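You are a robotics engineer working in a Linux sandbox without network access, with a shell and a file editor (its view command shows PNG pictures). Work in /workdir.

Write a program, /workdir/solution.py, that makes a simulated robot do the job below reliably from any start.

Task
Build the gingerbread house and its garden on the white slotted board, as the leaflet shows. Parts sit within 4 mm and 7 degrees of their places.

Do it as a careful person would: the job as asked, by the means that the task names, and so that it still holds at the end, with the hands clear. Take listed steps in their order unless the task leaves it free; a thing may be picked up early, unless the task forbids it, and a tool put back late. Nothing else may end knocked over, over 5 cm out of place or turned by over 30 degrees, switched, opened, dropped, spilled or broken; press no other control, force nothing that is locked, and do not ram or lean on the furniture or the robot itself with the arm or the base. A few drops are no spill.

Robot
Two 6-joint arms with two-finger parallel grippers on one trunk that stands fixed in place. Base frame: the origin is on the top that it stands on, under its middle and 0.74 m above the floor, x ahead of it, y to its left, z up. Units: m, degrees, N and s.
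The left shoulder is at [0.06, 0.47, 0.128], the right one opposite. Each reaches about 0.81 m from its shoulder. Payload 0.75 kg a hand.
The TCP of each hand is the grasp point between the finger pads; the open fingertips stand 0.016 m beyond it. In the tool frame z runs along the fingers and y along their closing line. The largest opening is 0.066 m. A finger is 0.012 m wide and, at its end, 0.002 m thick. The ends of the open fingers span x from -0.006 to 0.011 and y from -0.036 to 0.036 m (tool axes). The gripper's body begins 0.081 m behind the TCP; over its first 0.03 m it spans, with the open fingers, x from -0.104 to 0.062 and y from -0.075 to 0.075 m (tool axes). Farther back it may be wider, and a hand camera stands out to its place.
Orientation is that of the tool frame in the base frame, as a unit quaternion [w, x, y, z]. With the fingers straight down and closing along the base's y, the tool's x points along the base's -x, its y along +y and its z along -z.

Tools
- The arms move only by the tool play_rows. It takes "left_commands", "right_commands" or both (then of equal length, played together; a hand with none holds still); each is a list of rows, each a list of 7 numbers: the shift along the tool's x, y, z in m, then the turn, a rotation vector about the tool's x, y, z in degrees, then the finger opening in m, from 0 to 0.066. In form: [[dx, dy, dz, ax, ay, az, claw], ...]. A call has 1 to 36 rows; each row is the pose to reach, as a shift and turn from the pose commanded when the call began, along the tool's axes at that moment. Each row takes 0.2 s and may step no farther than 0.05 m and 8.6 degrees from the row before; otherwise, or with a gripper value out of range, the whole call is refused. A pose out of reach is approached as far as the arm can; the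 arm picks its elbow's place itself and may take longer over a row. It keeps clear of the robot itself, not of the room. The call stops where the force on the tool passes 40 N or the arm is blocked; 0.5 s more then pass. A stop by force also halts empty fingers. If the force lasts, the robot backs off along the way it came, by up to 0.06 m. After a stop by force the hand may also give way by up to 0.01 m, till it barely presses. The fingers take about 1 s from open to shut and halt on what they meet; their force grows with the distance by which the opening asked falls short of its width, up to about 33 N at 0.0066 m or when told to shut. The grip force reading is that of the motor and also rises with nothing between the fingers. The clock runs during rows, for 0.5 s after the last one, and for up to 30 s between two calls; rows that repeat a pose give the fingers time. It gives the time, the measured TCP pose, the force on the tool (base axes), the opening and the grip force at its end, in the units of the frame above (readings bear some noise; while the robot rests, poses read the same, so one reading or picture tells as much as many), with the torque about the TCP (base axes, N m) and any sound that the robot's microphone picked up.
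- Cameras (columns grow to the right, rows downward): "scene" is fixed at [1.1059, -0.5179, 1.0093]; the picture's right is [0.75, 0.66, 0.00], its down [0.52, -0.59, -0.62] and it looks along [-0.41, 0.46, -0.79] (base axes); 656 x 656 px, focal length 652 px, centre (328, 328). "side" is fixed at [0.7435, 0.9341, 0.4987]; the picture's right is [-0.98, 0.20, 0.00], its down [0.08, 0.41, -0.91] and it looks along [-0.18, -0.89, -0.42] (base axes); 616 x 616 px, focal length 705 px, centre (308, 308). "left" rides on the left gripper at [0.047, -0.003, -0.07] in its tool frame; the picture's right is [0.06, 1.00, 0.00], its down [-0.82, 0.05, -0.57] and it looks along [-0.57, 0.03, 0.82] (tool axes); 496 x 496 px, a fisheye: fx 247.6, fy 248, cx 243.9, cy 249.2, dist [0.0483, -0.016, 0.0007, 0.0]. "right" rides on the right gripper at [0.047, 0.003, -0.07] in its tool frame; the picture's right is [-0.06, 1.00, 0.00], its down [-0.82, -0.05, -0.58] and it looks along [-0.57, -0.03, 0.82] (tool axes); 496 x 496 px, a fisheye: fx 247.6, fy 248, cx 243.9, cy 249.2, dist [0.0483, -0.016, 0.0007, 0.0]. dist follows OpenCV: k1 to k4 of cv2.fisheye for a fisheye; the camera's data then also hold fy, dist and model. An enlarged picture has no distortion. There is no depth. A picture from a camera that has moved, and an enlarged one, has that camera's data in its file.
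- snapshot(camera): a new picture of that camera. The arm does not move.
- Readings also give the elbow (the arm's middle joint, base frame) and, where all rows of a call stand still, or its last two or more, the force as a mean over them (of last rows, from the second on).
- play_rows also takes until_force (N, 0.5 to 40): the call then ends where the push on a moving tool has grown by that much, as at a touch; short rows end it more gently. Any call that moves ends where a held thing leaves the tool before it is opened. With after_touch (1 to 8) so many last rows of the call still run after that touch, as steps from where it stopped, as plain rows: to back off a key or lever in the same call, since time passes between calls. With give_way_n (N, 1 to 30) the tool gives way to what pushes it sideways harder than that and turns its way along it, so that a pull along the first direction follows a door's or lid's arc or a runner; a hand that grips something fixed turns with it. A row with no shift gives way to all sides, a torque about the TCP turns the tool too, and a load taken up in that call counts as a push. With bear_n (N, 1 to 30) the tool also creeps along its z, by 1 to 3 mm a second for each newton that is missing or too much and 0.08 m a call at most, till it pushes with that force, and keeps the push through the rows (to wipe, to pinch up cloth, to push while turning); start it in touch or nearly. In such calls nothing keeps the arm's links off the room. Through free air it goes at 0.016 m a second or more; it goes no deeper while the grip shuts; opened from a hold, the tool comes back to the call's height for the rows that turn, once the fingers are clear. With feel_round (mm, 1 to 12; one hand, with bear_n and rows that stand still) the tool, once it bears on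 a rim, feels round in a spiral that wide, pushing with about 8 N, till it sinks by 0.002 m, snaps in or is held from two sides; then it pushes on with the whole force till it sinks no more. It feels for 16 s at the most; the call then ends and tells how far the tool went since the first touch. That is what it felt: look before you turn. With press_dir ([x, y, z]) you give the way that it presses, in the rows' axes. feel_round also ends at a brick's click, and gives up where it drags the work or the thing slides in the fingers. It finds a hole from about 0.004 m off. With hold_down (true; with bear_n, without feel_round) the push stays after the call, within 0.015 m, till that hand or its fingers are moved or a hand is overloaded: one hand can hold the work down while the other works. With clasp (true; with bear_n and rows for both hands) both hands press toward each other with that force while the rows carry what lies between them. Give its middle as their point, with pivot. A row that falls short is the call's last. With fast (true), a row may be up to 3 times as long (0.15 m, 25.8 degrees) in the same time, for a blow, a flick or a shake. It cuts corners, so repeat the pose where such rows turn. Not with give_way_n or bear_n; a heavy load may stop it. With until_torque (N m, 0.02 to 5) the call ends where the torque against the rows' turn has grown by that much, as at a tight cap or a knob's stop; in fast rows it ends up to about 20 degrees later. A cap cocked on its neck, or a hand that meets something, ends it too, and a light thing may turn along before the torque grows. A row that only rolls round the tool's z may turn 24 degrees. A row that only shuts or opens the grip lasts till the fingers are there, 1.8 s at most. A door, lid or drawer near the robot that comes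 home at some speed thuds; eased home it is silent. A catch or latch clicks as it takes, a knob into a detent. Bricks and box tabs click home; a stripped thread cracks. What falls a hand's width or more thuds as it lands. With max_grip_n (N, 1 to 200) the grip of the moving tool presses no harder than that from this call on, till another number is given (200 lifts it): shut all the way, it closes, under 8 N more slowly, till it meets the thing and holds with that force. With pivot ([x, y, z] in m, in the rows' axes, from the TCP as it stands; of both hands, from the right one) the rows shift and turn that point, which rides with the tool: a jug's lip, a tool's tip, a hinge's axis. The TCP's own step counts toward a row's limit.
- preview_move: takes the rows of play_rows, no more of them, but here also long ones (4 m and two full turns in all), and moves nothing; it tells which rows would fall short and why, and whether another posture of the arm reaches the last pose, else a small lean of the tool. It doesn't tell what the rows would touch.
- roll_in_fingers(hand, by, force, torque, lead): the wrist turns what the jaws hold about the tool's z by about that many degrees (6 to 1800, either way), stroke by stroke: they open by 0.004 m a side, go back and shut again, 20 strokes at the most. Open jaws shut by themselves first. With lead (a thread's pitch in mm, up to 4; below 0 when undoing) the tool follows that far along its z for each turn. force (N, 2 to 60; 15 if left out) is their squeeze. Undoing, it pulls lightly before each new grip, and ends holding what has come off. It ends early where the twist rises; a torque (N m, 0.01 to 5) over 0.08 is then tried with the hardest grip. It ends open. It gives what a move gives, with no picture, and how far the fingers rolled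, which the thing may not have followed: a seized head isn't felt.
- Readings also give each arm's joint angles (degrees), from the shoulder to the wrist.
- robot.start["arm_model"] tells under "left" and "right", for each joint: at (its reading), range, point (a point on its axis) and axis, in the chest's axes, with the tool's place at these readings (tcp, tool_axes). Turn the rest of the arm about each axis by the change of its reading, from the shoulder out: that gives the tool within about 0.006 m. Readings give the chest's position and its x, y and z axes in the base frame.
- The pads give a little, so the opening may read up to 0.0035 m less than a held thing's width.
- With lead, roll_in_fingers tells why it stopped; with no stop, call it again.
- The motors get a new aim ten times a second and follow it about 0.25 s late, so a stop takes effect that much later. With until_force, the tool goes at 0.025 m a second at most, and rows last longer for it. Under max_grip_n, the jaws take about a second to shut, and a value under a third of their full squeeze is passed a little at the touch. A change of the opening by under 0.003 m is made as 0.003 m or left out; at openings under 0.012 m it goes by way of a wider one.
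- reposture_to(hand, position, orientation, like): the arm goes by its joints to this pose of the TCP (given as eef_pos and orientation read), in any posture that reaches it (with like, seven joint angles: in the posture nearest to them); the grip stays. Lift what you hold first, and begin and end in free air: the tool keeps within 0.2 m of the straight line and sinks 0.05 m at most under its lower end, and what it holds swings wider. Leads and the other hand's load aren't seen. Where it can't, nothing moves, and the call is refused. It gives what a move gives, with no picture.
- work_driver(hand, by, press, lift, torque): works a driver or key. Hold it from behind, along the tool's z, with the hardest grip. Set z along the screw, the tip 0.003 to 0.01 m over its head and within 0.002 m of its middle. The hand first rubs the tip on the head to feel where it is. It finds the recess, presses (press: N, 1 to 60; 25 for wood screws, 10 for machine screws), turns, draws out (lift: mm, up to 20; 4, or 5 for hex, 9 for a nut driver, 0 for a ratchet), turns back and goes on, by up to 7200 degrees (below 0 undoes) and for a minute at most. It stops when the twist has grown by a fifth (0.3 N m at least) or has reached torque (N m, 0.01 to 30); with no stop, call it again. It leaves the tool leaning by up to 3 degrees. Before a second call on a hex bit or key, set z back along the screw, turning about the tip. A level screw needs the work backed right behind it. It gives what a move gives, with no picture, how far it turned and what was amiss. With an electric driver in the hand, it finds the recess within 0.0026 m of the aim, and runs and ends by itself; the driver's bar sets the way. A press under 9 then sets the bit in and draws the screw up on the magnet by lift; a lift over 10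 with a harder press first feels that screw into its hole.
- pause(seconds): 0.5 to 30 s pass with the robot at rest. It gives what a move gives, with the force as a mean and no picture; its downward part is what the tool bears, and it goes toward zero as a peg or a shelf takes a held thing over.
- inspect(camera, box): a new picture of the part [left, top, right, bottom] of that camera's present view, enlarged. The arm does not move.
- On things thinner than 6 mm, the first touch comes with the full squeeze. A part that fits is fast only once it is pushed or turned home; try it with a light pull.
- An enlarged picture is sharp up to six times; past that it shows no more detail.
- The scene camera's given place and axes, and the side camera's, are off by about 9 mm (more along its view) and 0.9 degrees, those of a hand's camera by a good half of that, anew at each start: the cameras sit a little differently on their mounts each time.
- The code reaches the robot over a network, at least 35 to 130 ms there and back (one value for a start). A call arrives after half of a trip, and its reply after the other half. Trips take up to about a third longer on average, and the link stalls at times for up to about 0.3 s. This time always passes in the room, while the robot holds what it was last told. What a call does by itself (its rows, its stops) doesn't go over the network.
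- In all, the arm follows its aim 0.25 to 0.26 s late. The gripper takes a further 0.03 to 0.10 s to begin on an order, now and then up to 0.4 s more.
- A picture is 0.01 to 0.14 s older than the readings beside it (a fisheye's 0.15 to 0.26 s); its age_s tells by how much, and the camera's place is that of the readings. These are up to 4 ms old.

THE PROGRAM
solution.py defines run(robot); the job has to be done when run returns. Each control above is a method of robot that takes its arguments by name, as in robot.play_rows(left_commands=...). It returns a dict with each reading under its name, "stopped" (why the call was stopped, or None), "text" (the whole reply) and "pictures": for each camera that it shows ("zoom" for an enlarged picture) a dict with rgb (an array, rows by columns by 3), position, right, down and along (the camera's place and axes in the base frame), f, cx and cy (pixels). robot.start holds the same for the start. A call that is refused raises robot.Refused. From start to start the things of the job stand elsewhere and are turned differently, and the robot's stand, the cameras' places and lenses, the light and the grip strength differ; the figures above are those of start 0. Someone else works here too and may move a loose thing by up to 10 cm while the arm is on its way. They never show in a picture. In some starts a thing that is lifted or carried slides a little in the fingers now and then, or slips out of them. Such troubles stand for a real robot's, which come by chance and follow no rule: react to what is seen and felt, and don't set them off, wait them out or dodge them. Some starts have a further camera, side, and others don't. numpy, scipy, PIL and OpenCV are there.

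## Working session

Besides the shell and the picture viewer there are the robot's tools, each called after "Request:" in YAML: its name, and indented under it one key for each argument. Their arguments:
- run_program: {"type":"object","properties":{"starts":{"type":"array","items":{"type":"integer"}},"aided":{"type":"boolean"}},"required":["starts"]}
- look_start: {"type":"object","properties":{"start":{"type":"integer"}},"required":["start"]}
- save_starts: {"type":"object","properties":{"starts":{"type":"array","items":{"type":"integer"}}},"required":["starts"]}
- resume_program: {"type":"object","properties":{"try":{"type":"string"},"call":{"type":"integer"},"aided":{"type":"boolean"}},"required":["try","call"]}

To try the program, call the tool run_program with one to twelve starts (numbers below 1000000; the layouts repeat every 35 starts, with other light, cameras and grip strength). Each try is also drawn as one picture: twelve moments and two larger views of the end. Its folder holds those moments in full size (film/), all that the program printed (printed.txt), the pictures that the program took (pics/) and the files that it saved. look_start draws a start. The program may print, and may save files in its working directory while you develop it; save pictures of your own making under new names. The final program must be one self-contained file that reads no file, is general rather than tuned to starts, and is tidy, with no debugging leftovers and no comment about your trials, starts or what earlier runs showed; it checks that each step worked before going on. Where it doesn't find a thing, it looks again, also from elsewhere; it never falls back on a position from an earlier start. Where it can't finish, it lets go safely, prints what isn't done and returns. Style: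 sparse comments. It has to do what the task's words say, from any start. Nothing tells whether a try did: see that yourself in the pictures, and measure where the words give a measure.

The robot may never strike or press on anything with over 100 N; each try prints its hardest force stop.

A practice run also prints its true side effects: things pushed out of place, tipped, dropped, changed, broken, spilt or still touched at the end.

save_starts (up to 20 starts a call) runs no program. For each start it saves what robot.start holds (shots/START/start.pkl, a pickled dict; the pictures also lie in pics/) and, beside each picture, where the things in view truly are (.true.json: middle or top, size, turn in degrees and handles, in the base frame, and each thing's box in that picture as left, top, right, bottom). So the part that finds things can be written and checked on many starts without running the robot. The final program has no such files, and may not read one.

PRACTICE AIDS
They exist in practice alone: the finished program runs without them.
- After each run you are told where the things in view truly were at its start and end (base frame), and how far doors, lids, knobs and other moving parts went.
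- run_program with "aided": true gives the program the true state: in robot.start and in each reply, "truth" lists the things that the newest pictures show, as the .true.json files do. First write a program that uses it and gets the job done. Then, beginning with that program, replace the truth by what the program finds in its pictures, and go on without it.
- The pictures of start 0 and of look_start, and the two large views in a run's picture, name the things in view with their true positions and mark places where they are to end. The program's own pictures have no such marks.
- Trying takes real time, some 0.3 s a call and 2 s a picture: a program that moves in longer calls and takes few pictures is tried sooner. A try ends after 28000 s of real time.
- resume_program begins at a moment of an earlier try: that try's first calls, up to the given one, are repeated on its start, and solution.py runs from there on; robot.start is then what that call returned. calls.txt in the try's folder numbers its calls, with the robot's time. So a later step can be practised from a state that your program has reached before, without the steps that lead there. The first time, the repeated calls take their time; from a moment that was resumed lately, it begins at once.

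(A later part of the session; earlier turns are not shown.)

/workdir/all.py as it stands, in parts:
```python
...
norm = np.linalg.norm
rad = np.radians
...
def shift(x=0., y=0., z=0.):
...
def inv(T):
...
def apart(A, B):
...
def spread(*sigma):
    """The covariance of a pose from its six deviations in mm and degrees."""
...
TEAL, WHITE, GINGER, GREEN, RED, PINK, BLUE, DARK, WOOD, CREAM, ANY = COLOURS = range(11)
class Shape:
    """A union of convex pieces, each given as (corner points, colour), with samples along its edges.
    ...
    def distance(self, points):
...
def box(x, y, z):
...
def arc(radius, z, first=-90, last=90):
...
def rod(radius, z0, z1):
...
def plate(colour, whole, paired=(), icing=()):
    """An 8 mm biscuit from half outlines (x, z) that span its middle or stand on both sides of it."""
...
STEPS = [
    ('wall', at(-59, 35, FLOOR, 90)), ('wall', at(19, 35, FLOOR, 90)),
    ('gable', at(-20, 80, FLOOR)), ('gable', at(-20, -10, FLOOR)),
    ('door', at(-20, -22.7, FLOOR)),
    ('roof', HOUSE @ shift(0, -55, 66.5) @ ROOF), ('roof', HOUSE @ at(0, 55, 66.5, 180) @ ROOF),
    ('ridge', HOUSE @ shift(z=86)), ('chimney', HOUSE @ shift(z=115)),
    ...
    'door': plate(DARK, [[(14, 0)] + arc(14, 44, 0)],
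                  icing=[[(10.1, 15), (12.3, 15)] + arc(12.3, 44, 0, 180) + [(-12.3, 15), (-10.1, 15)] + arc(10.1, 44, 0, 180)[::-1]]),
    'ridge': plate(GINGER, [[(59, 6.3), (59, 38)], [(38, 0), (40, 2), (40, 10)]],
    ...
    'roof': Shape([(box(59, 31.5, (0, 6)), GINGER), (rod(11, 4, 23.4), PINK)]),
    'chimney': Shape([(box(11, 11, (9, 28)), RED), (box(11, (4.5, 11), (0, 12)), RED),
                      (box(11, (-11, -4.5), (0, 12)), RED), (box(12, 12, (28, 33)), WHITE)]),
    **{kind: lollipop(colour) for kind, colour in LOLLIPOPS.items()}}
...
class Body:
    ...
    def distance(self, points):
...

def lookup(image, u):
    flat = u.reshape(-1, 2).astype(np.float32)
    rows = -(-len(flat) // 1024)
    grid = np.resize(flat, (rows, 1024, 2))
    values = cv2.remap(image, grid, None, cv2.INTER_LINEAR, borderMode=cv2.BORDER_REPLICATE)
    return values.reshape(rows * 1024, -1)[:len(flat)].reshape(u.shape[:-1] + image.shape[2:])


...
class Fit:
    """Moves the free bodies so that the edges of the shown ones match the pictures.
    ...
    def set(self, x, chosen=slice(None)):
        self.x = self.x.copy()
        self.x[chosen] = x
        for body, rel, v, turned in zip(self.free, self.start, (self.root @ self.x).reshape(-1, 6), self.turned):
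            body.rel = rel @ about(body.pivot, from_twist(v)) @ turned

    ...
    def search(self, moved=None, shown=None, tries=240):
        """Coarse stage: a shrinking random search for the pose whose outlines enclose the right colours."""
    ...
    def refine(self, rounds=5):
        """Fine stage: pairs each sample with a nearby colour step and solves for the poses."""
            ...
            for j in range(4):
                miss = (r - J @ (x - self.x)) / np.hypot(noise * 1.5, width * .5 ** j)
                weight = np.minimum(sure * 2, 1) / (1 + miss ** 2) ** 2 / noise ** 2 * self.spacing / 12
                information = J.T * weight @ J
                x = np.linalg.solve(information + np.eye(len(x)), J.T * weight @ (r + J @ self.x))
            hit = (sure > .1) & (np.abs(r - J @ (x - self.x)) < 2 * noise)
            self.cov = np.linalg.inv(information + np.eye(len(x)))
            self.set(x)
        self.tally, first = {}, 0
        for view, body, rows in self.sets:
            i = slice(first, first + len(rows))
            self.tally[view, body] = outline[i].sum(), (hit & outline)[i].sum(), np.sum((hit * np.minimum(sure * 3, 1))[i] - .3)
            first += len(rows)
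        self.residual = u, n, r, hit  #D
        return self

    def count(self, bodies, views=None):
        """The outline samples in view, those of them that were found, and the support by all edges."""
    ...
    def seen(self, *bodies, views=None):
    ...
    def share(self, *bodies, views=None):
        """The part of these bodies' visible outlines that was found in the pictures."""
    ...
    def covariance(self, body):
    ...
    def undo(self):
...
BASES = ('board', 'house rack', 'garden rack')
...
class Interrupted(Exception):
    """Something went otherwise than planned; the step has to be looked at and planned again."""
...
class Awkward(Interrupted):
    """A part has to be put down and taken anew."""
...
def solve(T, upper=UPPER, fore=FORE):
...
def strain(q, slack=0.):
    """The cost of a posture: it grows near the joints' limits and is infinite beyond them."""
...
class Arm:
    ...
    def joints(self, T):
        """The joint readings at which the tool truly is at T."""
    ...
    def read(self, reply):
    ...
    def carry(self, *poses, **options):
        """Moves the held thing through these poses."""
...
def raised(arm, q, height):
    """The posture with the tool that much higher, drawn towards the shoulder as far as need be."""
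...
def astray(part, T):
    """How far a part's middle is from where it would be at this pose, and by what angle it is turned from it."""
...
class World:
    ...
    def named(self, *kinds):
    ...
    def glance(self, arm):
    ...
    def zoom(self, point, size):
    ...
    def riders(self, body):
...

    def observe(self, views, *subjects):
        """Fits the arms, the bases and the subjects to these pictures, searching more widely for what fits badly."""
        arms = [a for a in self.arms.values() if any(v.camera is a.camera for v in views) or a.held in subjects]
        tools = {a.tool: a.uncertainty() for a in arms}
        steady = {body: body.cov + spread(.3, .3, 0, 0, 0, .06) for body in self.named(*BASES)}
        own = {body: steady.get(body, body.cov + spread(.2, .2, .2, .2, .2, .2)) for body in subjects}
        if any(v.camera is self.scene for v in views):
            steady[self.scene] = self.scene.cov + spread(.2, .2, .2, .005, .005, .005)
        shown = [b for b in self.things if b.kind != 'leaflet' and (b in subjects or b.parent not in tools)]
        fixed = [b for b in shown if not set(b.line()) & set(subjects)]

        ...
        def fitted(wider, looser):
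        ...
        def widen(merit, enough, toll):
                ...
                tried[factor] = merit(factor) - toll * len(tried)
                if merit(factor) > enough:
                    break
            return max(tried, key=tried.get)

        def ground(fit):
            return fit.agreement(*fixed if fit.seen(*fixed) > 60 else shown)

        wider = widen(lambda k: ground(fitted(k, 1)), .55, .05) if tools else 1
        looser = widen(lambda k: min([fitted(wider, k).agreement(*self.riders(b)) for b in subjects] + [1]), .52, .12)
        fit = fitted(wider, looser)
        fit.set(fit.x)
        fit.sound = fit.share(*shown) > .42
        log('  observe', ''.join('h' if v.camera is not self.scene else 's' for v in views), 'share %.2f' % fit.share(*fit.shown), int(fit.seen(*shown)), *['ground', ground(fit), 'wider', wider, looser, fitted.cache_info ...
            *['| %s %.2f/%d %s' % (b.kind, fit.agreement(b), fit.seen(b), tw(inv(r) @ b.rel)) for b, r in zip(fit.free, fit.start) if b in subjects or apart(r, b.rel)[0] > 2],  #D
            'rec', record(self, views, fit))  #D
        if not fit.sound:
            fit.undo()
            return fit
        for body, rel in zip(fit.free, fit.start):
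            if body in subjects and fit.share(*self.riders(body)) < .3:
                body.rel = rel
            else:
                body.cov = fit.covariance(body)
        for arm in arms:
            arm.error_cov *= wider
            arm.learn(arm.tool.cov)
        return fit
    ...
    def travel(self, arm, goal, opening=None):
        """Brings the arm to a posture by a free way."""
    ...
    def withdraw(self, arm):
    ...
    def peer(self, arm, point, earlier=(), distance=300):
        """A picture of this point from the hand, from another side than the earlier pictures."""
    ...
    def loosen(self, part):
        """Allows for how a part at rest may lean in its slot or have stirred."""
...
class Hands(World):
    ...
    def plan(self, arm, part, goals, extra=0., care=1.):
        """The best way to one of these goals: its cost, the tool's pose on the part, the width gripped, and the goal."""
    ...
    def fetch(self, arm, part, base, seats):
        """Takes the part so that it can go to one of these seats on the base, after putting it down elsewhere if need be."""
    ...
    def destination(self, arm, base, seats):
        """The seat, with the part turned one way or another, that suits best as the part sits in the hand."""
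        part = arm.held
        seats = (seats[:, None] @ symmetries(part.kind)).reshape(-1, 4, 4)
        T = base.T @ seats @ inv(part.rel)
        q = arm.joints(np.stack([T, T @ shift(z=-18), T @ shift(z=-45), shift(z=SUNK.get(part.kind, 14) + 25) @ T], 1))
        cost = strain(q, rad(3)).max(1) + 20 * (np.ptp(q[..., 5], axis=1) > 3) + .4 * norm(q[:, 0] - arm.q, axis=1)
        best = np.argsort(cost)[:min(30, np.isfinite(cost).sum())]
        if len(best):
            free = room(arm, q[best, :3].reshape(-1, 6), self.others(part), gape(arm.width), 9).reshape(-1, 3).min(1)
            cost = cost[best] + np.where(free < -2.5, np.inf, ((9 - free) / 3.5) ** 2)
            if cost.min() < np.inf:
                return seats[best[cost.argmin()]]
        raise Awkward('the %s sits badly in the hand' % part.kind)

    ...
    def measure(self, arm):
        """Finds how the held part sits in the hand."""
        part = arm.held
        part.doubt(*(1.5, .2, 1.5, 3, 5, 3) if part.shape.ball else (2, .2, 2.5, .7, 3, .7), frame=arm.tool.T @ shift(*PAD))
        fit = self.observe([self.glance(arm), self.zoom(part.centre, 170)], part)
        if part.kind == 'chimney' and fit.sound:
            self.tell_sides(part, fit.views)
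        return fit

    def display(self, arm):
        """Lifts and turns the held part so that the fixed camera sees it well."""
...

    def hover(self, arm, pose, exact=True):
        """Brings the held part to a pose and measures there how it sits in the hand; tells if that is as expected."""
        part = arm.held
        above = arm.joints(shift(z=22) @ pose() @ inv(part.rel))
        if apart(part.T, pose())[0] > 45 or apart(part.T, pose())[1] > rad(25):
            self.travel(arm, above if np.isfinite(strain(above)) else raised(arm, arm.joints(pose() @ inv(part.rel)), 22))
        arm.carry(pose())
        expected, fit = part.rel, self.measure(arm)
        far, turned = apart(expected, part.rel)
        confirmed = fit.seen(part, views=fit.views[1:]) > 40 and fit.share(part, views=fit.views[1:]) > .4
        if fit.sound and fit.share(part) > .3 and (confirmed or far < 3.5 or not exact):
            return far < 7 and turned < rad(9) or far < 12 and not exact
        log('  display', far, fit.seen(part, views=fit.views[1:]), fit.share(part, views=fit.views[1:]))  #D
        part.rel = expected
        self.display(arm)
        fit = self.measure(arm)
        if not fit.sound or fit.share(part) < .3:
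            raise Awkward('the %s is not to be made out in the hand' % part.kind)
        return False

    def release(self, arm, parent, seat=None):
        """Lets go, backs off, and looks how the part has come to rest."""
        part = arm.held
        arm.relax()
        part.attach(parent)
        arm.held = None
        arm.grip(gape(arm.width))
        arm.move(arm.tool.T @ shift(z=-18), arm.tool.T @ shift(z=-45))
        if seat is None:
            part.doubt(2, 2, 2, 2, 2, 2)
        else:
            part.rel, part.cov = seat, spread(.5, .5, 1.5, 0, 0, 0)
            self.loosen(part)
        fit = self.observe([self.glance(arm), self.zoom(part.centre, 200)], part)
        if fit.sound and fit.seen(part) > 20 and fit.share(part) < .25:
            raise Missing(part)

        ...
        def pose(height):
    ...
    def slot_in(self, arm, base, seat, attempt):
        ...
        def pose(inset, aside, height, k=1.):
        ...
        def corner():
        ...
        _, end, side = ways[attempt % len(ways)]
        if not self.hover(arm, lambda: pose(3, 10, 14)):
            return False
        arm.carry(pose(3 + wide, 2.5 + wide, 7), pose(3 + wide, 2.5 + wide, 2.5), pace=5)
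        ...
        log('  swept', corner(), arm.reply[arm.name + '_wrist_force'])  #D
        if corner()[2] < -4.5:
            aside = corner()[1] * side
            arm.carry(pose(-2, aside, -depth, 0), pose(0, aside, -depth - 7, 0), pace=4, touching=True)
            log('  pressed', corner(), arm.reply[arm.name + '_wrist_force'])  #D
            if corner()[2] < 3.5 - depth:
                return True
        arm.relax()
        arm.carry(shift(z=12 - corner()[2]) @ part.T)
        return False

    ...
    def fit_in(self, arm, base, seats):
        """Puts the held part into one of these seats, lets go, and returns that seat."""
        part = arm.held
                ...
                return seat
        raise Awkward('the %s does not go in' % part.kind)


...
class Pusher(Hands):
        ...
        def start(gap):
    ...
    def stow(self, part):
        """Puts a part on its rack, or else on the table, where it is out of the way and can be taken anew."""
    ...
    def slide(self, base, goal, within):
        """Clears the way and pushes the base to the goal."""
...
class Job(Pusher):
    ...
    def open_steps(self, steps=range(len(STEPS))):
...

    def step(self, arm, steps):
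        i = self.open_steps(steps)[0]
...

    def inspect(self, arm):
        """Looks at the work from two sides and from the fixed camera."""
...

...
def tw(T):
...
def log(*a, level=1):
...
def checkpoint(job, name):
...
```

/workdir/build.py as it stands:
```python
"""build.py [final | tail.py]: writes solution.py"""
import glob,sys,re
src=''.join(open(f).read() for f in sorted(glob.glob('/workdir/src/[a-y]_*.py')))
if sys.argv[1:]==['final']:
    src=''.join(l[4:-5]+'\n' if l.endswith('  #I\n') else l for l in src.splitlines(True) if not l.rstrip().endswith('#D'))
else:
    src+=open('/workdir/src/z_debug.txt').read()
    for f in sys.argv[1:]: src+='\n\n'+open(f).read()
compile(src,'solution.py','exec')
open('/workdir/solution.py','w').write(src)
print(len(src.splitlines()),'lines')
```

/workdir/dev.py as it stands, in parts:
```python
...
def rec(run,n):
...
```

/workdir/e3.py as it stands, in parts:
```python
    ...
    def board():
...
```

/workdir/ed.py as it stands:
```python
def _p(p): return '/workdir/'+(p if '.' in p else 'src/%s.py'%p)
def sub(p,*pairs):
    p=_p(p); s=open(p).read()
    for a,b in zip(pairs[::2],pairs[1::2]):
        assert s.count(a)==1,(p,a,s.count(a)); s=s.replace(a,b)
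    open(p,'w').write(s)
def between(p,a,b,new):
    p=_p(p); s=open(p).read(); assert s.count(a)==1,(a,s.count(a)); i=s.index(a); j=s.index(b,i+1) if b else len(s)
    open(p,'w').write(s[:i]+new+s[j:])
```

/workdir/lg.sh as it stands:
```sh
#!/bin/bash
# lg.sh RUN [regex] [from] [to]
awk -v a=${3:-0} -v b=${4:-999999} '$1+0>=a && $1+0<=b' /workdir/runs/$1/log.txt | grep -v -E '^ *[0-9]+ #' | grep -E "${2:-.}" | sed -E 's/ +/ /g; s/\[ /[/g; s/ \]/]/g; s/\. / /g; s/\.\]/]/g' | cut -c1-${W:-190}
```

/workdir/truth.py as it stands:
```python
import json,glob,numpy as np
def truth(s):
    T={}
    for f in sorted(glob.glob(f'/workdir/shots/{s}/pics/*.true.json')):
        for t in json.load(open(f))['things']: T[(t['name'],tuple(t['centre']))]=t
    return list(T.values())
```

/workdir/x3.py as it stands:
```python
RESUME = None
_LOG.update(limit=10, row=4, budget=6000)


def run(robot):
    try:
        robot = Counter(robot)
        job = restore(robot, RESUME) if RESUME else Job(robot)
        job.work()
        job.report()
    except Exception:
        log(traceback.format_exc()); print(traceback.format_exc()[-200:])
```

View /workdir/v/a.png

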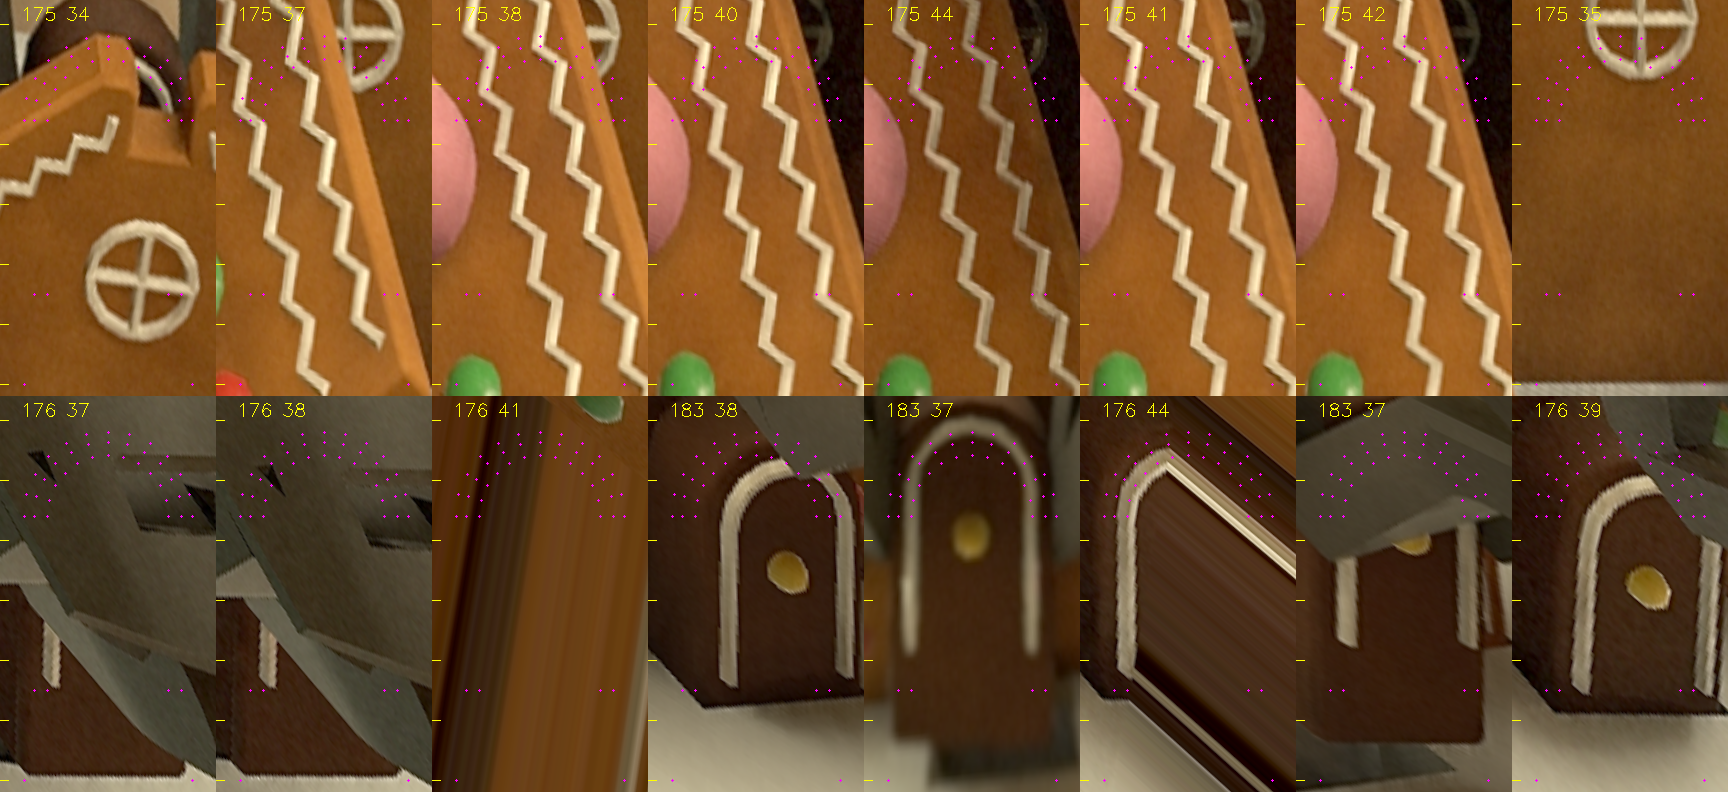

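```bash
cd /workdir && cat > p.py <<'E'
from ed import *
sub('a_geom',"[[(10.1, 15), (12.3, 15)] + arc(12.3, 44, 0, 180) + [(-12.3, 15), (-10.1, 15)] + arc(10.1, 44, 0, 180)[::-1]]",
"[[(8.8, 15), (11.2, 15)] + arc(11.2, 44, 0, 180) + [(-11.2, 15), (-8.8, 15)] + arc(8.8, 44, 0, 180)[::-1]]")
between('b_vision',"            x = self.x\n            for j in range(4):","        self.tally, first = {}, 0",
'''            # Blur swells or shrinks each outline a little, so that its size tells little about its distance.
            owner = np.repeat(np.arange(len(self.sets)), [len(rows) for _, _, rows in self.sets])
            J = np.c_[J, SWELL * np.eye(len(self.sets))[owner] * outline[:, None]]
            x = start = np.r_[self.x, np.zeros(len(self.sets))]
            for j in range(4):
                miss = (r - J @ (x - start)) / np.hypot(noise * 1.5, width * .5 ** j)
                weight = np.minimum(sure * 2, 1) / (1 + miss ** 2) ** 2 / noise ** 2 * self.spacing / 12
                information = J.T * weight @ J + np.eye(len(x))
                x = np.linalg.solve(information, J.T * weight @ (r + J @ start))
            hit = (sure > .1) & (np.abs(r - J @ (x - start)) < 2 * noise)
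            self.cov = np.linalg.inv(information)[:len(self.x), :len(self.x)]
            self.set(x[:len(self.x)])
''')
sub('b_vision',"def lookup(image, u):","SWELL = .7\n\n\ndef lookup(image, u):")
E
python3 p.py; python3 t36.py; ./lg.sh 020_start182 'chimney|display' | tail -22
```

```text
175  | h 0.81>0.93 y-0>-0 z-0>-1 | hs 0.92>0.90 y0>0 z-0>-0 | hs 0.86>0.86 y-0>-1 z-1>-0
176  | h 0.91>0.87 y0>-0 z-0>-1 | hs 0.90>0.89 y-0>-0 z0>0 | hs 0.90>0.87 y-0>-0 z0>0 | hs 0.57>0.90 y2>0 z-1>-0
177  | h 0.92>0.92 y-0>-0 z-0>-1 | hs 0.92>0.89 y1>0 z-1>-1 | hs 0.54>0.68 y0>0 z-0>1
180  | h 0.79>0.86 y0>-0 z-0>-1 | hs 0.80>0.86 y-0>-1 z0>-0 | hs 0.90>0.86 y0>-0 z1>-0 | hs 0.78>0.81 y-2>-2 z1>-1 | hs 0.41>0.90 y-0>-0 z0>-0 | shhsss 0.61>0.59 y0>0 z-0>0
181  | h 0.81>0.93 y-0>-0 z-0>-1 | hs 0.80>0.78 y-0>0 z1>-4 | hs 0.54>0.83 y1>-0 z1>1
182  | h 0.92>0.92 y0>-0 z-0>-0 | hs 0.92>0.92 y-1>-1 z-1>-0 | hs 0.62>0.57 y-0>-0 z-0>0
183  | h 0.64>0.96 y-0>0 z-0>-1 | hs 0.66>0.79 y-1>-1 z-6>-1 | hs 0.75>0.86 y-3>-0 z-5>-0
195  | h 0.88>0.90 y0>-0 z-0>-1 | hs 0.89>0.89 y-3>-1 z0>0 | hs 0.84>0.91 y2>2 z-0>-0 | hs 0.81>0.85 y0>-0 z-1>-0
142  | h 0.93>0.93 y-0>-0 z-0>-0 | hs 0.89>0.82 y0>0 z-0>-1 | hs 0.67>0.74 y-2>-1 z-1>-0
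143  | h 0.81>0.89 y-0>-1 z-0>-0 | hs 0.90>0.77 y-1>-1 z1>1 | hs 0.90>0.74 y-0>-0 z0>0 | hs 0.86>0.84 y1>1 z0>0 | hs 0.62>0.87 y5>1 z3>-1 | h 0.80>0.80 y0>0 z-0>-0 | ssss 0.28>0.00 y-3>-0 z0>0
144  | h 0.79>0.92 y-0>-0 z-0>-1 | hs 0.70>0.86 y-0>-0 z-2>0 | hs 0.70>0.78 y-2>0 z2>1
145  | h 0.82>0.93 y-0>-0 z-0>-1 | hs 0.94>0.89 y1>1 z-0>-1 | hs 0.88>0.85 y-0>-0 z0>0 | hs 0.66>0.82 y-2>-0 z3>-1
 410 observe ssss share 0.86 3849 ground 0.86 wider 1 1 3 | chimney 0.51/68 [3.5 1.6 0.1 2.7 -4.6 -1.4] rec 28
 410 audit chimney 0.25 68.00 0.52 0.56
 850 FETCH chimney 1.43 inf [0 0 21] tilt 30.00
 855 observe h share 0.88 414 | chimney 0.52/64 [1.1 -0.5 0.9 -0.2 -1.5 2.9] rec 57
 869 observe hs share 0.76 678 | chimney 0.78/46 [-0.1 0.2 4 -0.5 -0.4 0.1] rec 58
 869 display 4.04 0 0.00
 890 observe hs share 0.72 1015 ground 0.72 wider 1 1 3 | chimney 0.49/158 [-2.2 -0.9 -0.3 -1.8 5.6 -0.4] rec 59
 911 observe hs share 0.73 682 | chimney 0.90/69 [-2 -0 4.8 -0.5 1 -0] rec 60
 911 display 5.17 5.00 0.38
 931 observe hs share 0.73 972 | chimney 0.61/160 [-1.8 0.1 -2.1 -0.5 0.4 0.4] rec 61
 951 observe hs share 0.70 641 | chimney 0.83/69 [-0.5 -0.4 6.8 0.2 0.7 -0.4] rec 62
 951 display 6.82 4.00 0.29
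 970 observe hs share 0.74 944 | chimney 0.60/154 [-0.3 0.3 -0.8 -0.1 0.1 0.1] rec 63
 989 observe hs share 0.72 638 | chimney 0.90/68 [-0.2 -0.5 7.3 0 0.6 -0.3] rec 64
 989 display 7.32 4.00 0.29
1005 observe hs share 0.74 955 | chimney 0.60/150 [-0.1 0.4 -0.6 0.1 0 0] rec 65
1024 observe hs share 0.72 639 | chimney 0.85/72 [-0.3 -0.6 8 0 0.7 -0.5] rec 66
1024 display 8.01 4.00 0.29
1044 observe hs share 0.76 954 | chimney 0.63/150 [-0.2 0.2 -0.7 0 0 0] rec 67
1064 observe hs share 0.70 637 | chimney 0.60/59 [-0 -0.1 1 -0.1 0.4 -0.2] rec 68
1089 observe hs share 0.72 909 ground 0.69 wider 1 5 2 | chimney 0.64/116 [2.2 -3.3 3.2 -4.2 -6.6 -0.8] rec 69
1089 RESULT chimney [2.2 -3.3 3.2 -4.2 -6.6 -0.8] 5
```

```bash
cd /workdir && S=390 python3 crop.py 020_start182 chimney 62 57 59 61 62:0 69 57r 59r 61r 62:0r 69r >/dev/null 2>&1; for s in 175 176 177 180 181 182 195; do ./lg.sh 020_start$s . | grep -A3 'FETCH chimney' | grep -E 'gripped' | cut -c1-60; done
```

```text
 777 gripped 22.60 32.80 [0.2 0.1 0.5 -0.1 0.2 0.1]
 728 gripped 22.70 20.10 [-0.2 -0.2 0.1 -0 -0 0.8]
 797 gripped 22.00 24.80 [-0.2 -0.1 0.8 0.2 -0.1 0.4]
 816 gripped 22.40 25.00 [-0 0.8 1.4 -0.2 -0 0]
 859 gripped 21.80 32.70 [-1.3 -0.5 0 -0.1 -0.1 -0.1]
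 857 gripped 22.20 24.20 [-0.5 -1.6 1.3 0.1 0.2 0.3]
 952 gripped 22.00 33.10 [0.5 -0.2 1 -0.4 0.1 0]
```

View /workdir/v/a.png

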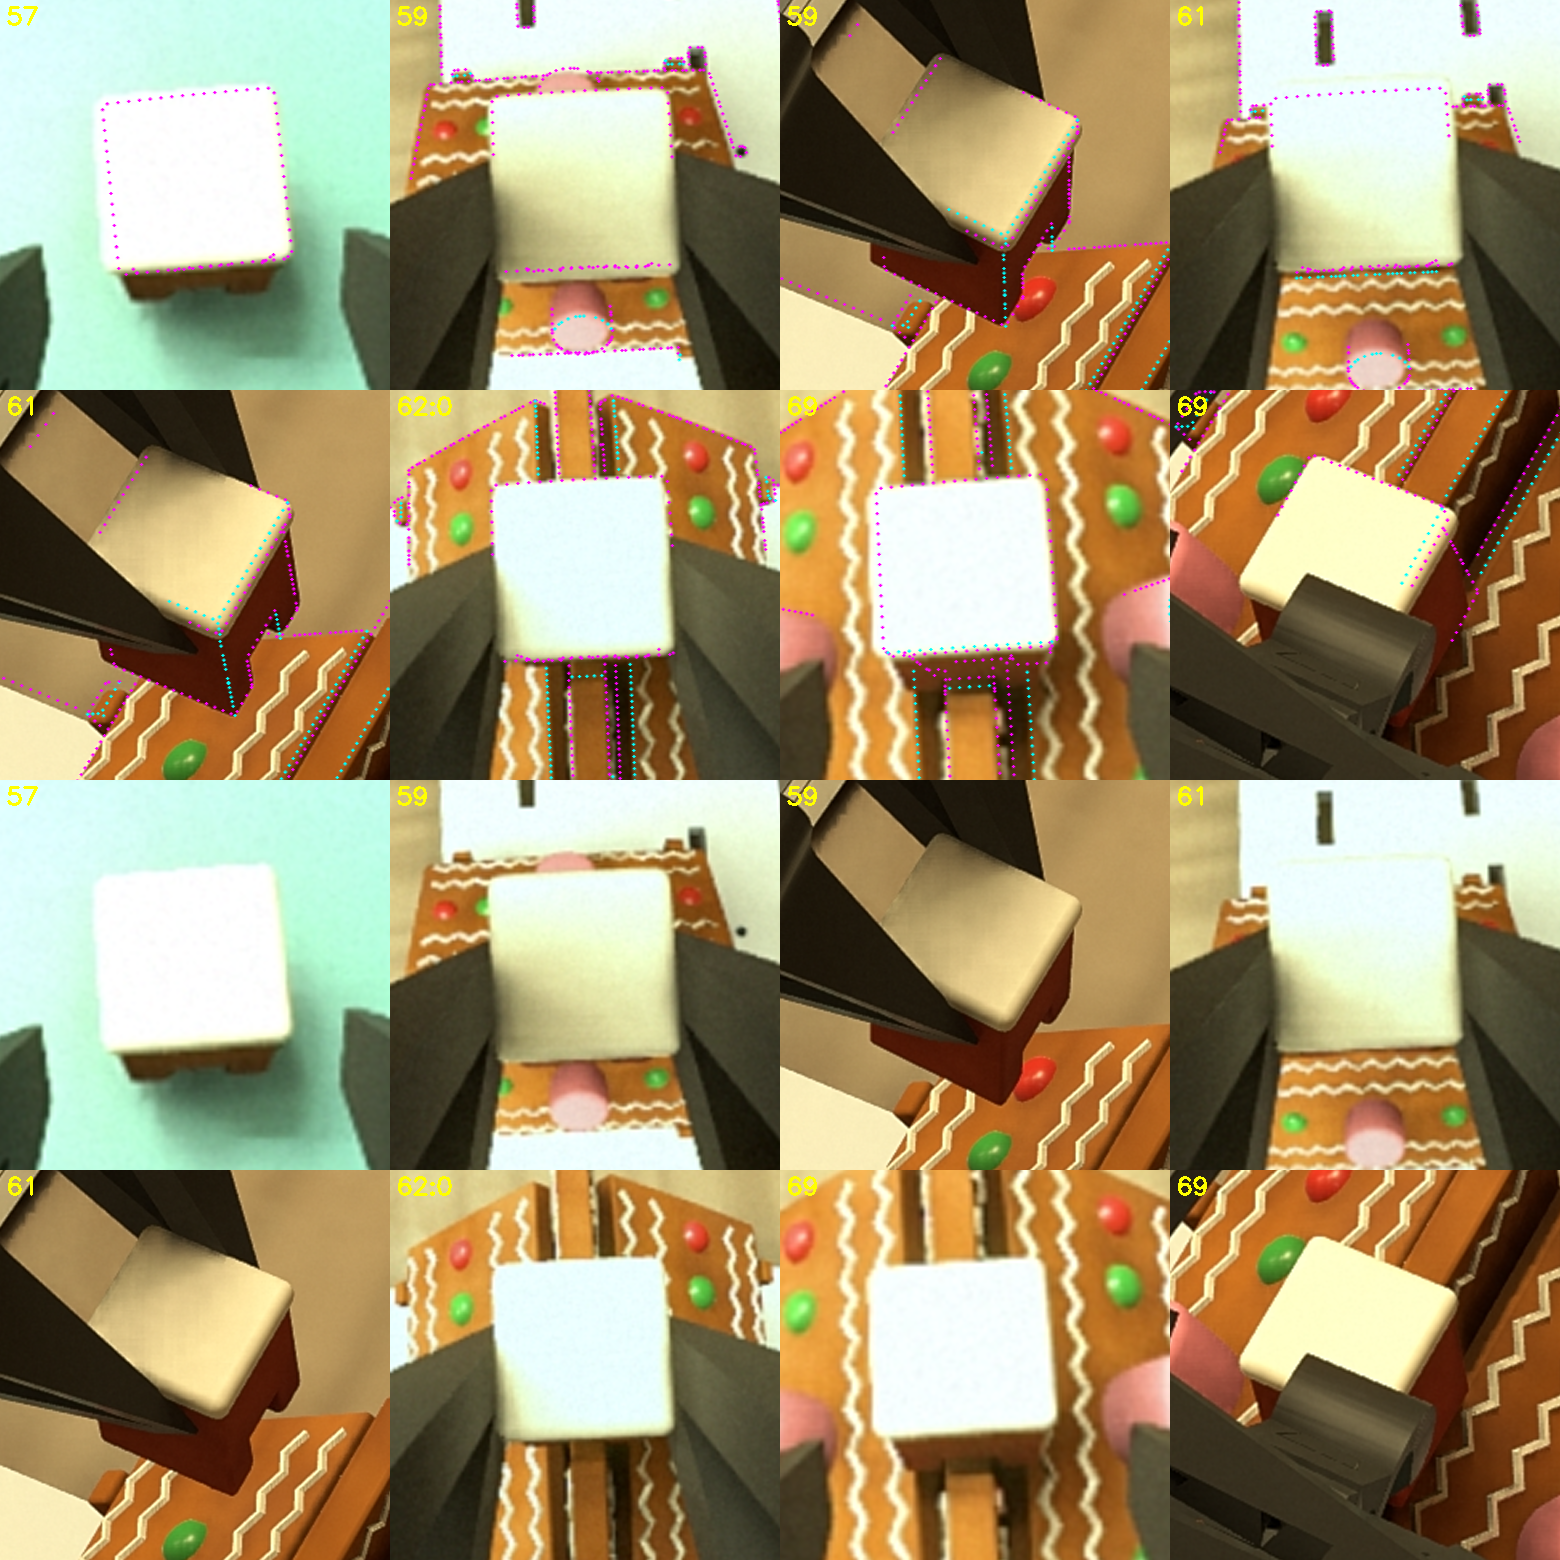

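```bash
cd /workdir && cat runs/020*/log.txt | grep -E 'observe hs' | grep -oE '\| [a-z ]+ [0-9.]+/[0-9]+' | sed 's/| //; s/\// /' | awk '{k=$1; if(NF==4)k=$1 $2; n[k]++; s[k]+=$(NF-1)} END{for(k in n) printf "%s %d %.2f; ", k, n[k], s[k]/n[k]}'; echo; cat > t37.py <<'E'
from dev import *
import re,dev
dev.SWELL=.15
D=[]
for r in sorted(glob.glob('runs/020*/'))+sorted(glob.glob('runs/019*/')):
    k=0
    for l in open(r+'log.txt'):
        m=re.search(r'observe (hs) .*\| chimney ([\d.]+)/(\d+) \[(.*?)\].*rec (\d+)',l)
        if m and int(m[3])>100 and k<2:
            k+=1; V,B,A,d=rec(r[5:-1],int(m[5])); D.append((V,B,[b for b in B if b.kind=='chimney'][0]))
print(len(D))
def score(c,z0,z1,b,n):
    S=Shape([(box(b, b, (n, z0)), RED), (box(b, (4.5, b), (0, 12)), RED),(box(b, (-b, -4.5), (0, 12)), RED), (box(c, c, (z0, z1)), WHITE)]); t=0; sh=[]
    for V,B,p in D:
        p.shape=S; f=Fit(V,[p],{p:spread(1.5,1.5,1.5,3,3,3)},B).refine(); t+=f.count([p])[2]; sh.append(f.share(p)); f.undo()
    return t/len(D),np.mean(sh)
x=[12,28,33,11,9]; best=score(*x); print(x,best)
for it in range(2):
    for i,st in enumerate((.5,1,1,.4,1)):
        for sg in (1,-1):
            while True:
                y=list(x); y[i]+=sg*st/(1+it); s=score(*y)
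                if s[0]<=best[0]: break
                x,best=y,s; print(x,best,flush=True)
E
python3 t37.py
```

```text
camera 1 0.00; redlollipop 30 0.80; ridge 14 0.77; snowman 22 0.75; gable 34 0.83; fence 62 0.84; bluelollipop 39 0.81; pointedtree 14 0.78; chimney 26 0.61; gardenrack 17 0.67; board 53 0.80; houserack 21 0.70; wall 33 0.90; roof 41 0.77; man 19 0.74; notchedtree 23 0.75; tool 16 0.00; greenlollipop 22 0.79; door 20 0.77; 
26
[12, 28, 33, 11, 9] (np.float64(59.923853516578674), np.float64(0.61842444563283))
[12.5, 28, 33, 11, 9] (np.float64(68.68966199113773), np.float64(0.6321664291394632))
[12.5, 28, 33, 11.4, 9] (np.float64(82.52463324253375), np.float64(0.7165389279472355))
[12.5, 28, 33, 11.8, 9] (np.float64(95.97868530566876), np.float64(0.7802395249376441))
[12.5, 28, 33.5, 11.8, 9] (np.float64(96.2784287746136), np.float64(0.7618831333511875))
```

```bash
cd /workdir && python3 - <<'E'
s=open('t37.py').read()
s=s[:s.index('x=[12,28')]+'''
for x in [(12.5,28,33,12,9),(12.75,28,33,12,9),(13,28,33,12,9),(12.5,29,33,12,9),(12.5,30,33,12,9),(12.5,29,34,12,9),(12.5,30,34,12,9),(12.75,30,34,12,9),(12.75,29,33,12,9),(13,30,33,12,9),(12.5,28,32,12,9),(12.5,29,33,12,8),(12.5,29,33,12,10),(12.5,29,33,12.25,9)]: print(x,np.round(score(*x),2),flush=True)
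'''
exec(s)
E
for s in 175 176; do ./lg.sh 020_start$s . | grep -A3 -E 'FETCH (roof|door|red|wall)' | grep -E 'gripped' | cut -c1-28 | tr '\n' ' '; echo; done
```

```text
26
(12.5, 28, 33, 12, 9) [90.38  0.74]
(12.75, 28, 33, 12, 9) [91.98  0.74]
(13, 28, 33, 12, 9) [88.43  0.72]
(12.5, 29, 33, 12, 9) [85.97  0.72]
(12.5, 30, 33, 12, 9) [88.02  0.7 ]
(12.5, 29, 34, 12, 9) [82.02  0.69]
(12.5, 30, 34, 12, 9) [78.67  0.68]
(12.75, 30, 34, 12, 9) [81.32  0.68]
(12.75, 29, 33, 12, 9) [93.35  0.74]
(13, 30, 33, 12, 9) [88.32  0.7 ]
(12.5, 28, 32, 12, 9) [84.19  0.71]
(12.5, 29, 33, 12, 8) [84.82  0.71]
(12.5, 29, 33, 12, 10) [83.45  0.7 ]
(12.5, 29, 33, 12.25, 9) [74.86  0.65]
 359 gripped 6.70 33.30 [0.3  405 gripped 6.70 33.00 [1.3  573 gripped 26.60 32.80 [-1  616 gripped 19.20 32.80 [-0  652 gripped 19.60 32.70 [0. 1340 gripped 18.90 32.70 [-0 
 276 gripped 19.60 20.20 [1.  370 gripped 6.80 19.80 [0.4  419 gripped 6.80 19.80 [0.2  544 gripped 26.80 20.10 [-0  606 gripped 20.00 20.20 [-0  655 gripped 19.80 20.60 [1. 1297 gripped 19.80 19.70 [-0 
```

```bash
cd /workdir && cat > p.py <<'E'
from ed import *
sub('a_geom',"""Shape([(box(11, 11, (9, 28)), RED), (box(11, (4.5, 11), (0, 12)), RED),
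                      (box(11, (-11, -4.5), (0, 12)), RED), (box(12, 12, (28, 33)), WHITE)]),""",
"""Shape([(box(11.75, 11.75, (9, 28.5)), RED), (box(11.75, (4.5, 11.75), (0, 12)), RED),
                      (box(11.75, (-11.75, -4.5), (0, 12)), RED), (box(12.6, 12.6, (28.5, 33)), WHITE)]),""")
E
python3 p.py; cat > t38.py <<'E'
from dev import *
import re,dev
dev.SWELL=.15
kind=sys.argv[1]
def half(l): return l
M={'roof':(lambda a,b,t,r,h: Shape([(box(a, b, (0, t)), GINGER), (rod(r, 4, h), PINK)]),[59,31.5,6,11,23.4],[.5,.5,.5,.4,.6]),
 'snowman':(lambda a,z,r,z2,r2: plate(CREAM, [[(a, 0), (a, 20)], arc(r, z), arc(r2, z2)]),[13,29,17,53,11],[.4,.6,.4,.6,.4]),
 'man':(lambda a,z1,w,z2,x,z3,z4,r,zc: plate(GINGER, [[(a, 0), (a, z1), (w, z2)], [(w, 25), (w, 50)], [(w, z3), (x-2, z3+2.5), (x, (z3+z4)/2+1), (x-1.5, z4-.5), (w, z4)], arc(r, zc)]),[13,17,8,31,21,37.5,48.5,9.2,57],[.4,1.5,.5,1.5,.6,.8,.8,.4,.6]),
}
mk,x,steps=M[kind]
D=[]
for r in sorted(glob.glob('runs/020*/'))+sorted(glob.glob('runs/019*/')):
    k=0
    for l in open(r+'log.txt'):
        m=re.search(r'observe (hs) .*\| %s ([\d.]+)/(\d+) \[(.*?)\].*rec (\d+)'%kind,l)
        if m and int(m[3])>100 and k<2:
            k+=1; V,B,A,d=rec(r[5:-1],int(m[5])); c=d['arms']['right' if kind=='roof' else 'left'][0][:3,3]
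            D.append((V,B,min([b for b in B if b.kind==kind],key=lambda b:norm(b.centre-c))))
def score(*x):
    S=mk(*x); t=0; sh=[]
    for V,B,p in D:
        p.shape=S; f=Fit(V,[p],{p:spread(1.5,1.5,1.5,3,3,3)},B).refine(); t+=f.count([p])[2]; sh.append(f.share(p)); f.undo()
    return round(t/len(D),1),round(np.mean(sh),3)
best=score(*x); print(kind,len(D),x,*best)
for it in range(2):
    for i,st in enumerate(steps):
        for sg in (1,-1):
            while True:
                y=list(x); y[i]+=sg*st/(1+it); s=score(*y)
                if s[0]<=best[0]: break
                x,best=y,s
    print(np.array(x),*best,flush=True)
E
(python3 t38.py roof; python3 t38.py snowman) & python3 t38.py man; wait
```

```text
man 24 [13, 17, 8, 31, 21, 37.5, 48.5, 9.2, 57] 101.6 0.832
[13.  17.   8.  31.  21.  37.5 47.7  9.6 57. ] 103.5 0.849
roof 28 [59, 31.5, 6, 11, 23.4] 255.1 0.812
[59.  31.5  6.5 11.  22.8] 266.2 0.837
[59.  31.5  6.5 11.  23.1] 266.3 0.842
[12.8  17.75  8.   31.   21.   37.1  47.7   9.4  57.  ] 106.6 0.866
snowman 24 [13, 29, 17, 53, 11] 77.9 0.811
[12.6 29.  17.  53.6 11.4] 83.2 0.833
[12.6 29.  17.  53.6 11.4] 83.2 0.833
```

```bash
cd /workdir && cat > p.py <<'E'
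from ed import *
# B
sub('f_world',
'''    def observe(self, views, *subjects):
        """Fits the arms, the bases and the subjects to these pictures, searching more widely for what fits badly."""
''','''    def track(self, fit):
        """Follows the bases that the fixed camera shows a little away from their places; tells if there were any."""
        views, moved = [v for v in fit.views if v.camera is self.scene], False
        for base in self.named(*BASES) if views else ():
            group = self.riders(base)
            if fit.seen(*group, views=views) > 80 and fit.share(*group, views=views) < .45:
                trial = Fit(views, group, {base: spread(18, 18, 0, 0, 0, 4)}, self.things).search().refine()
                log('  track', base.kind, fit.share(*group, views=views), trial.share(*group), tw(inv(trial.start[0]) @ base.T))  #D
                if trial.share(*group) > .62:
                    base.cov, moved = trial.covariance(base) + spread(1, 1, 0, 0, 0, .3), True
                else:
                    trial.undo()
        return moved

    def observe(self, views, *subjects, again=False):
        """Fits the arms, the bases and the subjects to these pictures, searching more widely for what fits badly."""
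''',
'''        wider = widen(lambda k''','''        if not again and self.track(fitted(1, 1)):
            return self.observe(views, *subjects, again=True)
        wider = widen(lambda k''',
"fit.sound = fit.share(*shown) > .42","fit.sound = min(fit.share(*shown), ground(fit)) > .42")
# C
between('g_hands',"    def hover(self, arm, pose, exact=True):","    def release(",
'''    def hover(self, arm, pose, exact=True):
        """Brings the held part to a pose and measures how it sits in the hand; tells if that is as expected."""
        def approach():
            above = arm.joints(shift(z=22) @ pose() @ inv(part.rel))
            if apart(part.T, pose())[0] > 45 or apart(part.T, pose())[1] > rad(25):
                self.travel(arm, above if np.isfinite(strain(above)) else raised(arm, arm.joints(pose() @ inv(part.rel)), 22))
            arm.carry(pose())

        def as_expected():
            far, turned = apart(expected, part.rel)
            return far < 7 and turned < rad(9) or far < 12 and not exact

        part, expected = arm.held, arm.held.rel
        approach()
        fit = self.measure(arm)
        confirmed = fit.seen(part, views=fit.views[1:]) > 40 and fit.share(part, views=fit.views[1:]) > .4
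        if fit.share(part) > .3 and (confirmed or apart(expected, part.rel)[0] < 3.5 or not exact):
            return as_expected()
        log('  display', apart(expected, part.rel)[0], fit.seen(part, views=fit.views[1:]), fit.share(part, views=fit.views[1:]))  #D
        part.rel = expected
        self.display(arm)
        if self.measure(arm).share(part) < .3:
            raise Awkward('the %s is not to be made out in the hand' % part.kind)
        if not as_expected():
            return False
        approach()
        return self.observe([self.glance(arm)]).sound

''')
sub('g_hands',
"""        if part.kind == 'chimney' and fit.sound:
""","""        if not fit.sound:
            raise Interrupted('the pictures do not show what is expected')
        if part.kind == 'chimney':
""",
# D
"""        if corner()[2] < -4.5:
            aside = corner()[1] * side
""","""        aside = corner()[1] * side
        if -6.5 < corner()[2] < -2.7:
            arm.carry(pose(-4.5, aside, -8, .35), pose(2, aside, -9.5, .2), pose(-2, aside, -11, .15), pace=2, touching=True)
            log('  rocked', corner(), arm.reply[arm.name + '_wrist_force'])  #D
        if corner()[2] < -5:
""")
# A
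between('i_job',"    def step(self, arm, steps):","    def inspect(",
'''    def sits(self, part, seat):
        far, turned = astray(part, self.named('board')[0].T @ seat)
        return far < 3 and turned < rad(6) if part.kind == 'roof' else far < 6 and turned < rad(12)

    def scrutinise(self, arm, part, seat):
        """Looks from two sides at a part that may be in its seat after all."""
        before, views = part.T, []
        for _ in range(2):
            views += self.peer(arm, part.centre, views, 200)
        part.T, part.cov = self.named('board')[0].T @ seat, spread(1.5, 1.5, 2, 1, 1, 1)
        self.loosen(part)
        fit = self.observe(views + [self.zoom(part.centre, 200)], part)
        if not fit.sound or fit.share(part) < .4:
            part.T = before

    def step(self, arm, steps):
        i = self.open_steps(steps)[0]
        board, (kind, seat) = self.named('board')[0], STEPS[i]
        if miss(board.T, self.benches[arm]) > 35:
            self.slide(board, self.benches[arm], 20)
        self.withdraw(self.arms['left' if arm.side < 0 else 'right'])
        if arm.held and arm.held.kind != kind:
            self.stow(arm.held)
        parts = [p for p in self.named(kind) if p not in self.built.values()]
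        if not parts:
            raise Interrupted('no %s is to be found' % kind)
        goals = (board.T @ seat)[None]
        part = arm.held or min(parts, key=lambda p: (p.parent is not board, parts[1:] and self.plan(arm, p, goals)[0]))
        if not arm.held and astray(part, goals[0])[0] < 12:
            self.scrutinise(arm, part, seat)
        if arm.held or not self.sits(part, seat):
            self.fetch(arm, part, board, seat[None])
            self.fit_in(arm, board, seat[None])
            if not self.sits(part, seat):
                raise Interrupted('the %s is not in its place' % kind)
        part.parent, part.rel, self.built[i] = board, seat, part
        checkpoint(self, 'step%d' % i)  #D

''')
sub('g_hands','''"""Puts the held part into one of these seats, lets go, and returns that seat."""''','''"""Puts the held part into one of these seats and lets go."""''',
"                return seat\n        raise Awkward('the %s does not go in'","                return\n        raise Awkward('the %s does not go in'")
E
python3 p.py && python3 build.py x3.py && ./lg.sh 020_start195 'gable|TROUBLE|observe' 300 700 | head -40
```

```text
2479 lines
 304 observe h share 0.90 279 rec 20
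 319 observe hs share 0.86 1136 | garden rack 0.64/117 [7.7 -1.5 0 0 0 -0.5] rec 21
 323 observe h share 0.78 507 rec 22
 329 observe h share 0.75 665 rec 23
 346 observe h share 0.93 291 rec 25
 364 observe hs share 0.84 1097 | house rack 0.66/253 [6.9 -0.7 -0 0 0 -0.5] rec 26
 379 observe h share 0.84 276 | tool 0.00/0 [-0.4 2.1 -0.3 0.2 0.1 0] rec 27
 395 observe hs share 0.85 1420 | house rack 0.77/270 [4.8 2.7 0 0 0 1.8] rec 28
 414 observe h share 0.98 321 rec 29
 430 observe hs share 0.92 1329 | board 0.98/626 [-5.6 -0.8 0 0 0 1] rec 30
 446 observe h share 0.99 269 rec 31
 465 observe hs share 0.90 1332 | board 0.99/545 [-11.2 2.6 0 0 0 5.7] rec 32
 474 observe h share 0.98 156 rec 33
 489 observe hs share 0.89 1121 | board 0.98/355 [-0.5 0.1 0 0 0 1] rec 34
 494 observe h share 0.83 322 | wall 0.96/70 [-0.2 -0.6 -0.2 -0.5 -0.1 -0] rec 35
 510 observe hs share 0.96 967 | wall 0.79/181 [3.5 0.1 -1 -0.1 -3.8 0.4] rec 36
 528 observe hs share 0.98 1324 | wall 0.94/175 [-0.1 -0.6 -0.5 -0.2 0.1 -0] rec 37
 533 observe h share 0.90 353 | wall 0.93/70 [0.1 -0.7 -0.1 -0.6 0.1 -0] rec 38
 547 observe hs share 0.95 1047 | wall 0.73/210 [2.8 0.3 -1.6 0.2 -0.4 0.1] rec 39
 567 observe hs share 0.97 1244 | wall 0.92/176 [-0.2 -0.3 -0.3 -0.1 -0 0.1] rec 40
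 567 FETCH gable 0.02 inf [0 0 52] tilt 0.00
 575 observe h share 0.88 464 | gable 0.96/122 [0.4 -0.1 -0.4 0 0.1 -0.1] rec 41
 593 observe hs share 0.87 1001 | gable 0.69/359 [-0.2 0.6 -1.4 0.2 0.3 0.2] rec 42
 609 observe hs share 0.86 960 | gable 0.61/332 [-0.2 -0 0.3 0 -0.3 -0.3] rec 43
 628 observe hs share 0.90 1013 | gable 0.75/357 [-0.7 0.3 -0.4 0.2 1.3 0.4] rec 44
 649 observe hs share 0.92 1157 | gable 0.82/229 [-0.1 0.6 -1.3 -0.1 0.1 -0.2] rec 45
 649 RESULT gable [-0.1 0.6 -1.3 -0.1 0.1 -0.2] 2
 649 FETCH gable 0.03 inf [0 0 52] tilt 0.00
 656 observe h share 0.88 420 | gable 0.90/93 [0.6 -0.2 -0.4 -0.3 0.2 -0] rec 46
 680 observe hs share 0.86 1141 | gable 0.73/343 [-0.2 1.2 -0.9 0.6 -0 0.3] rec 47
```

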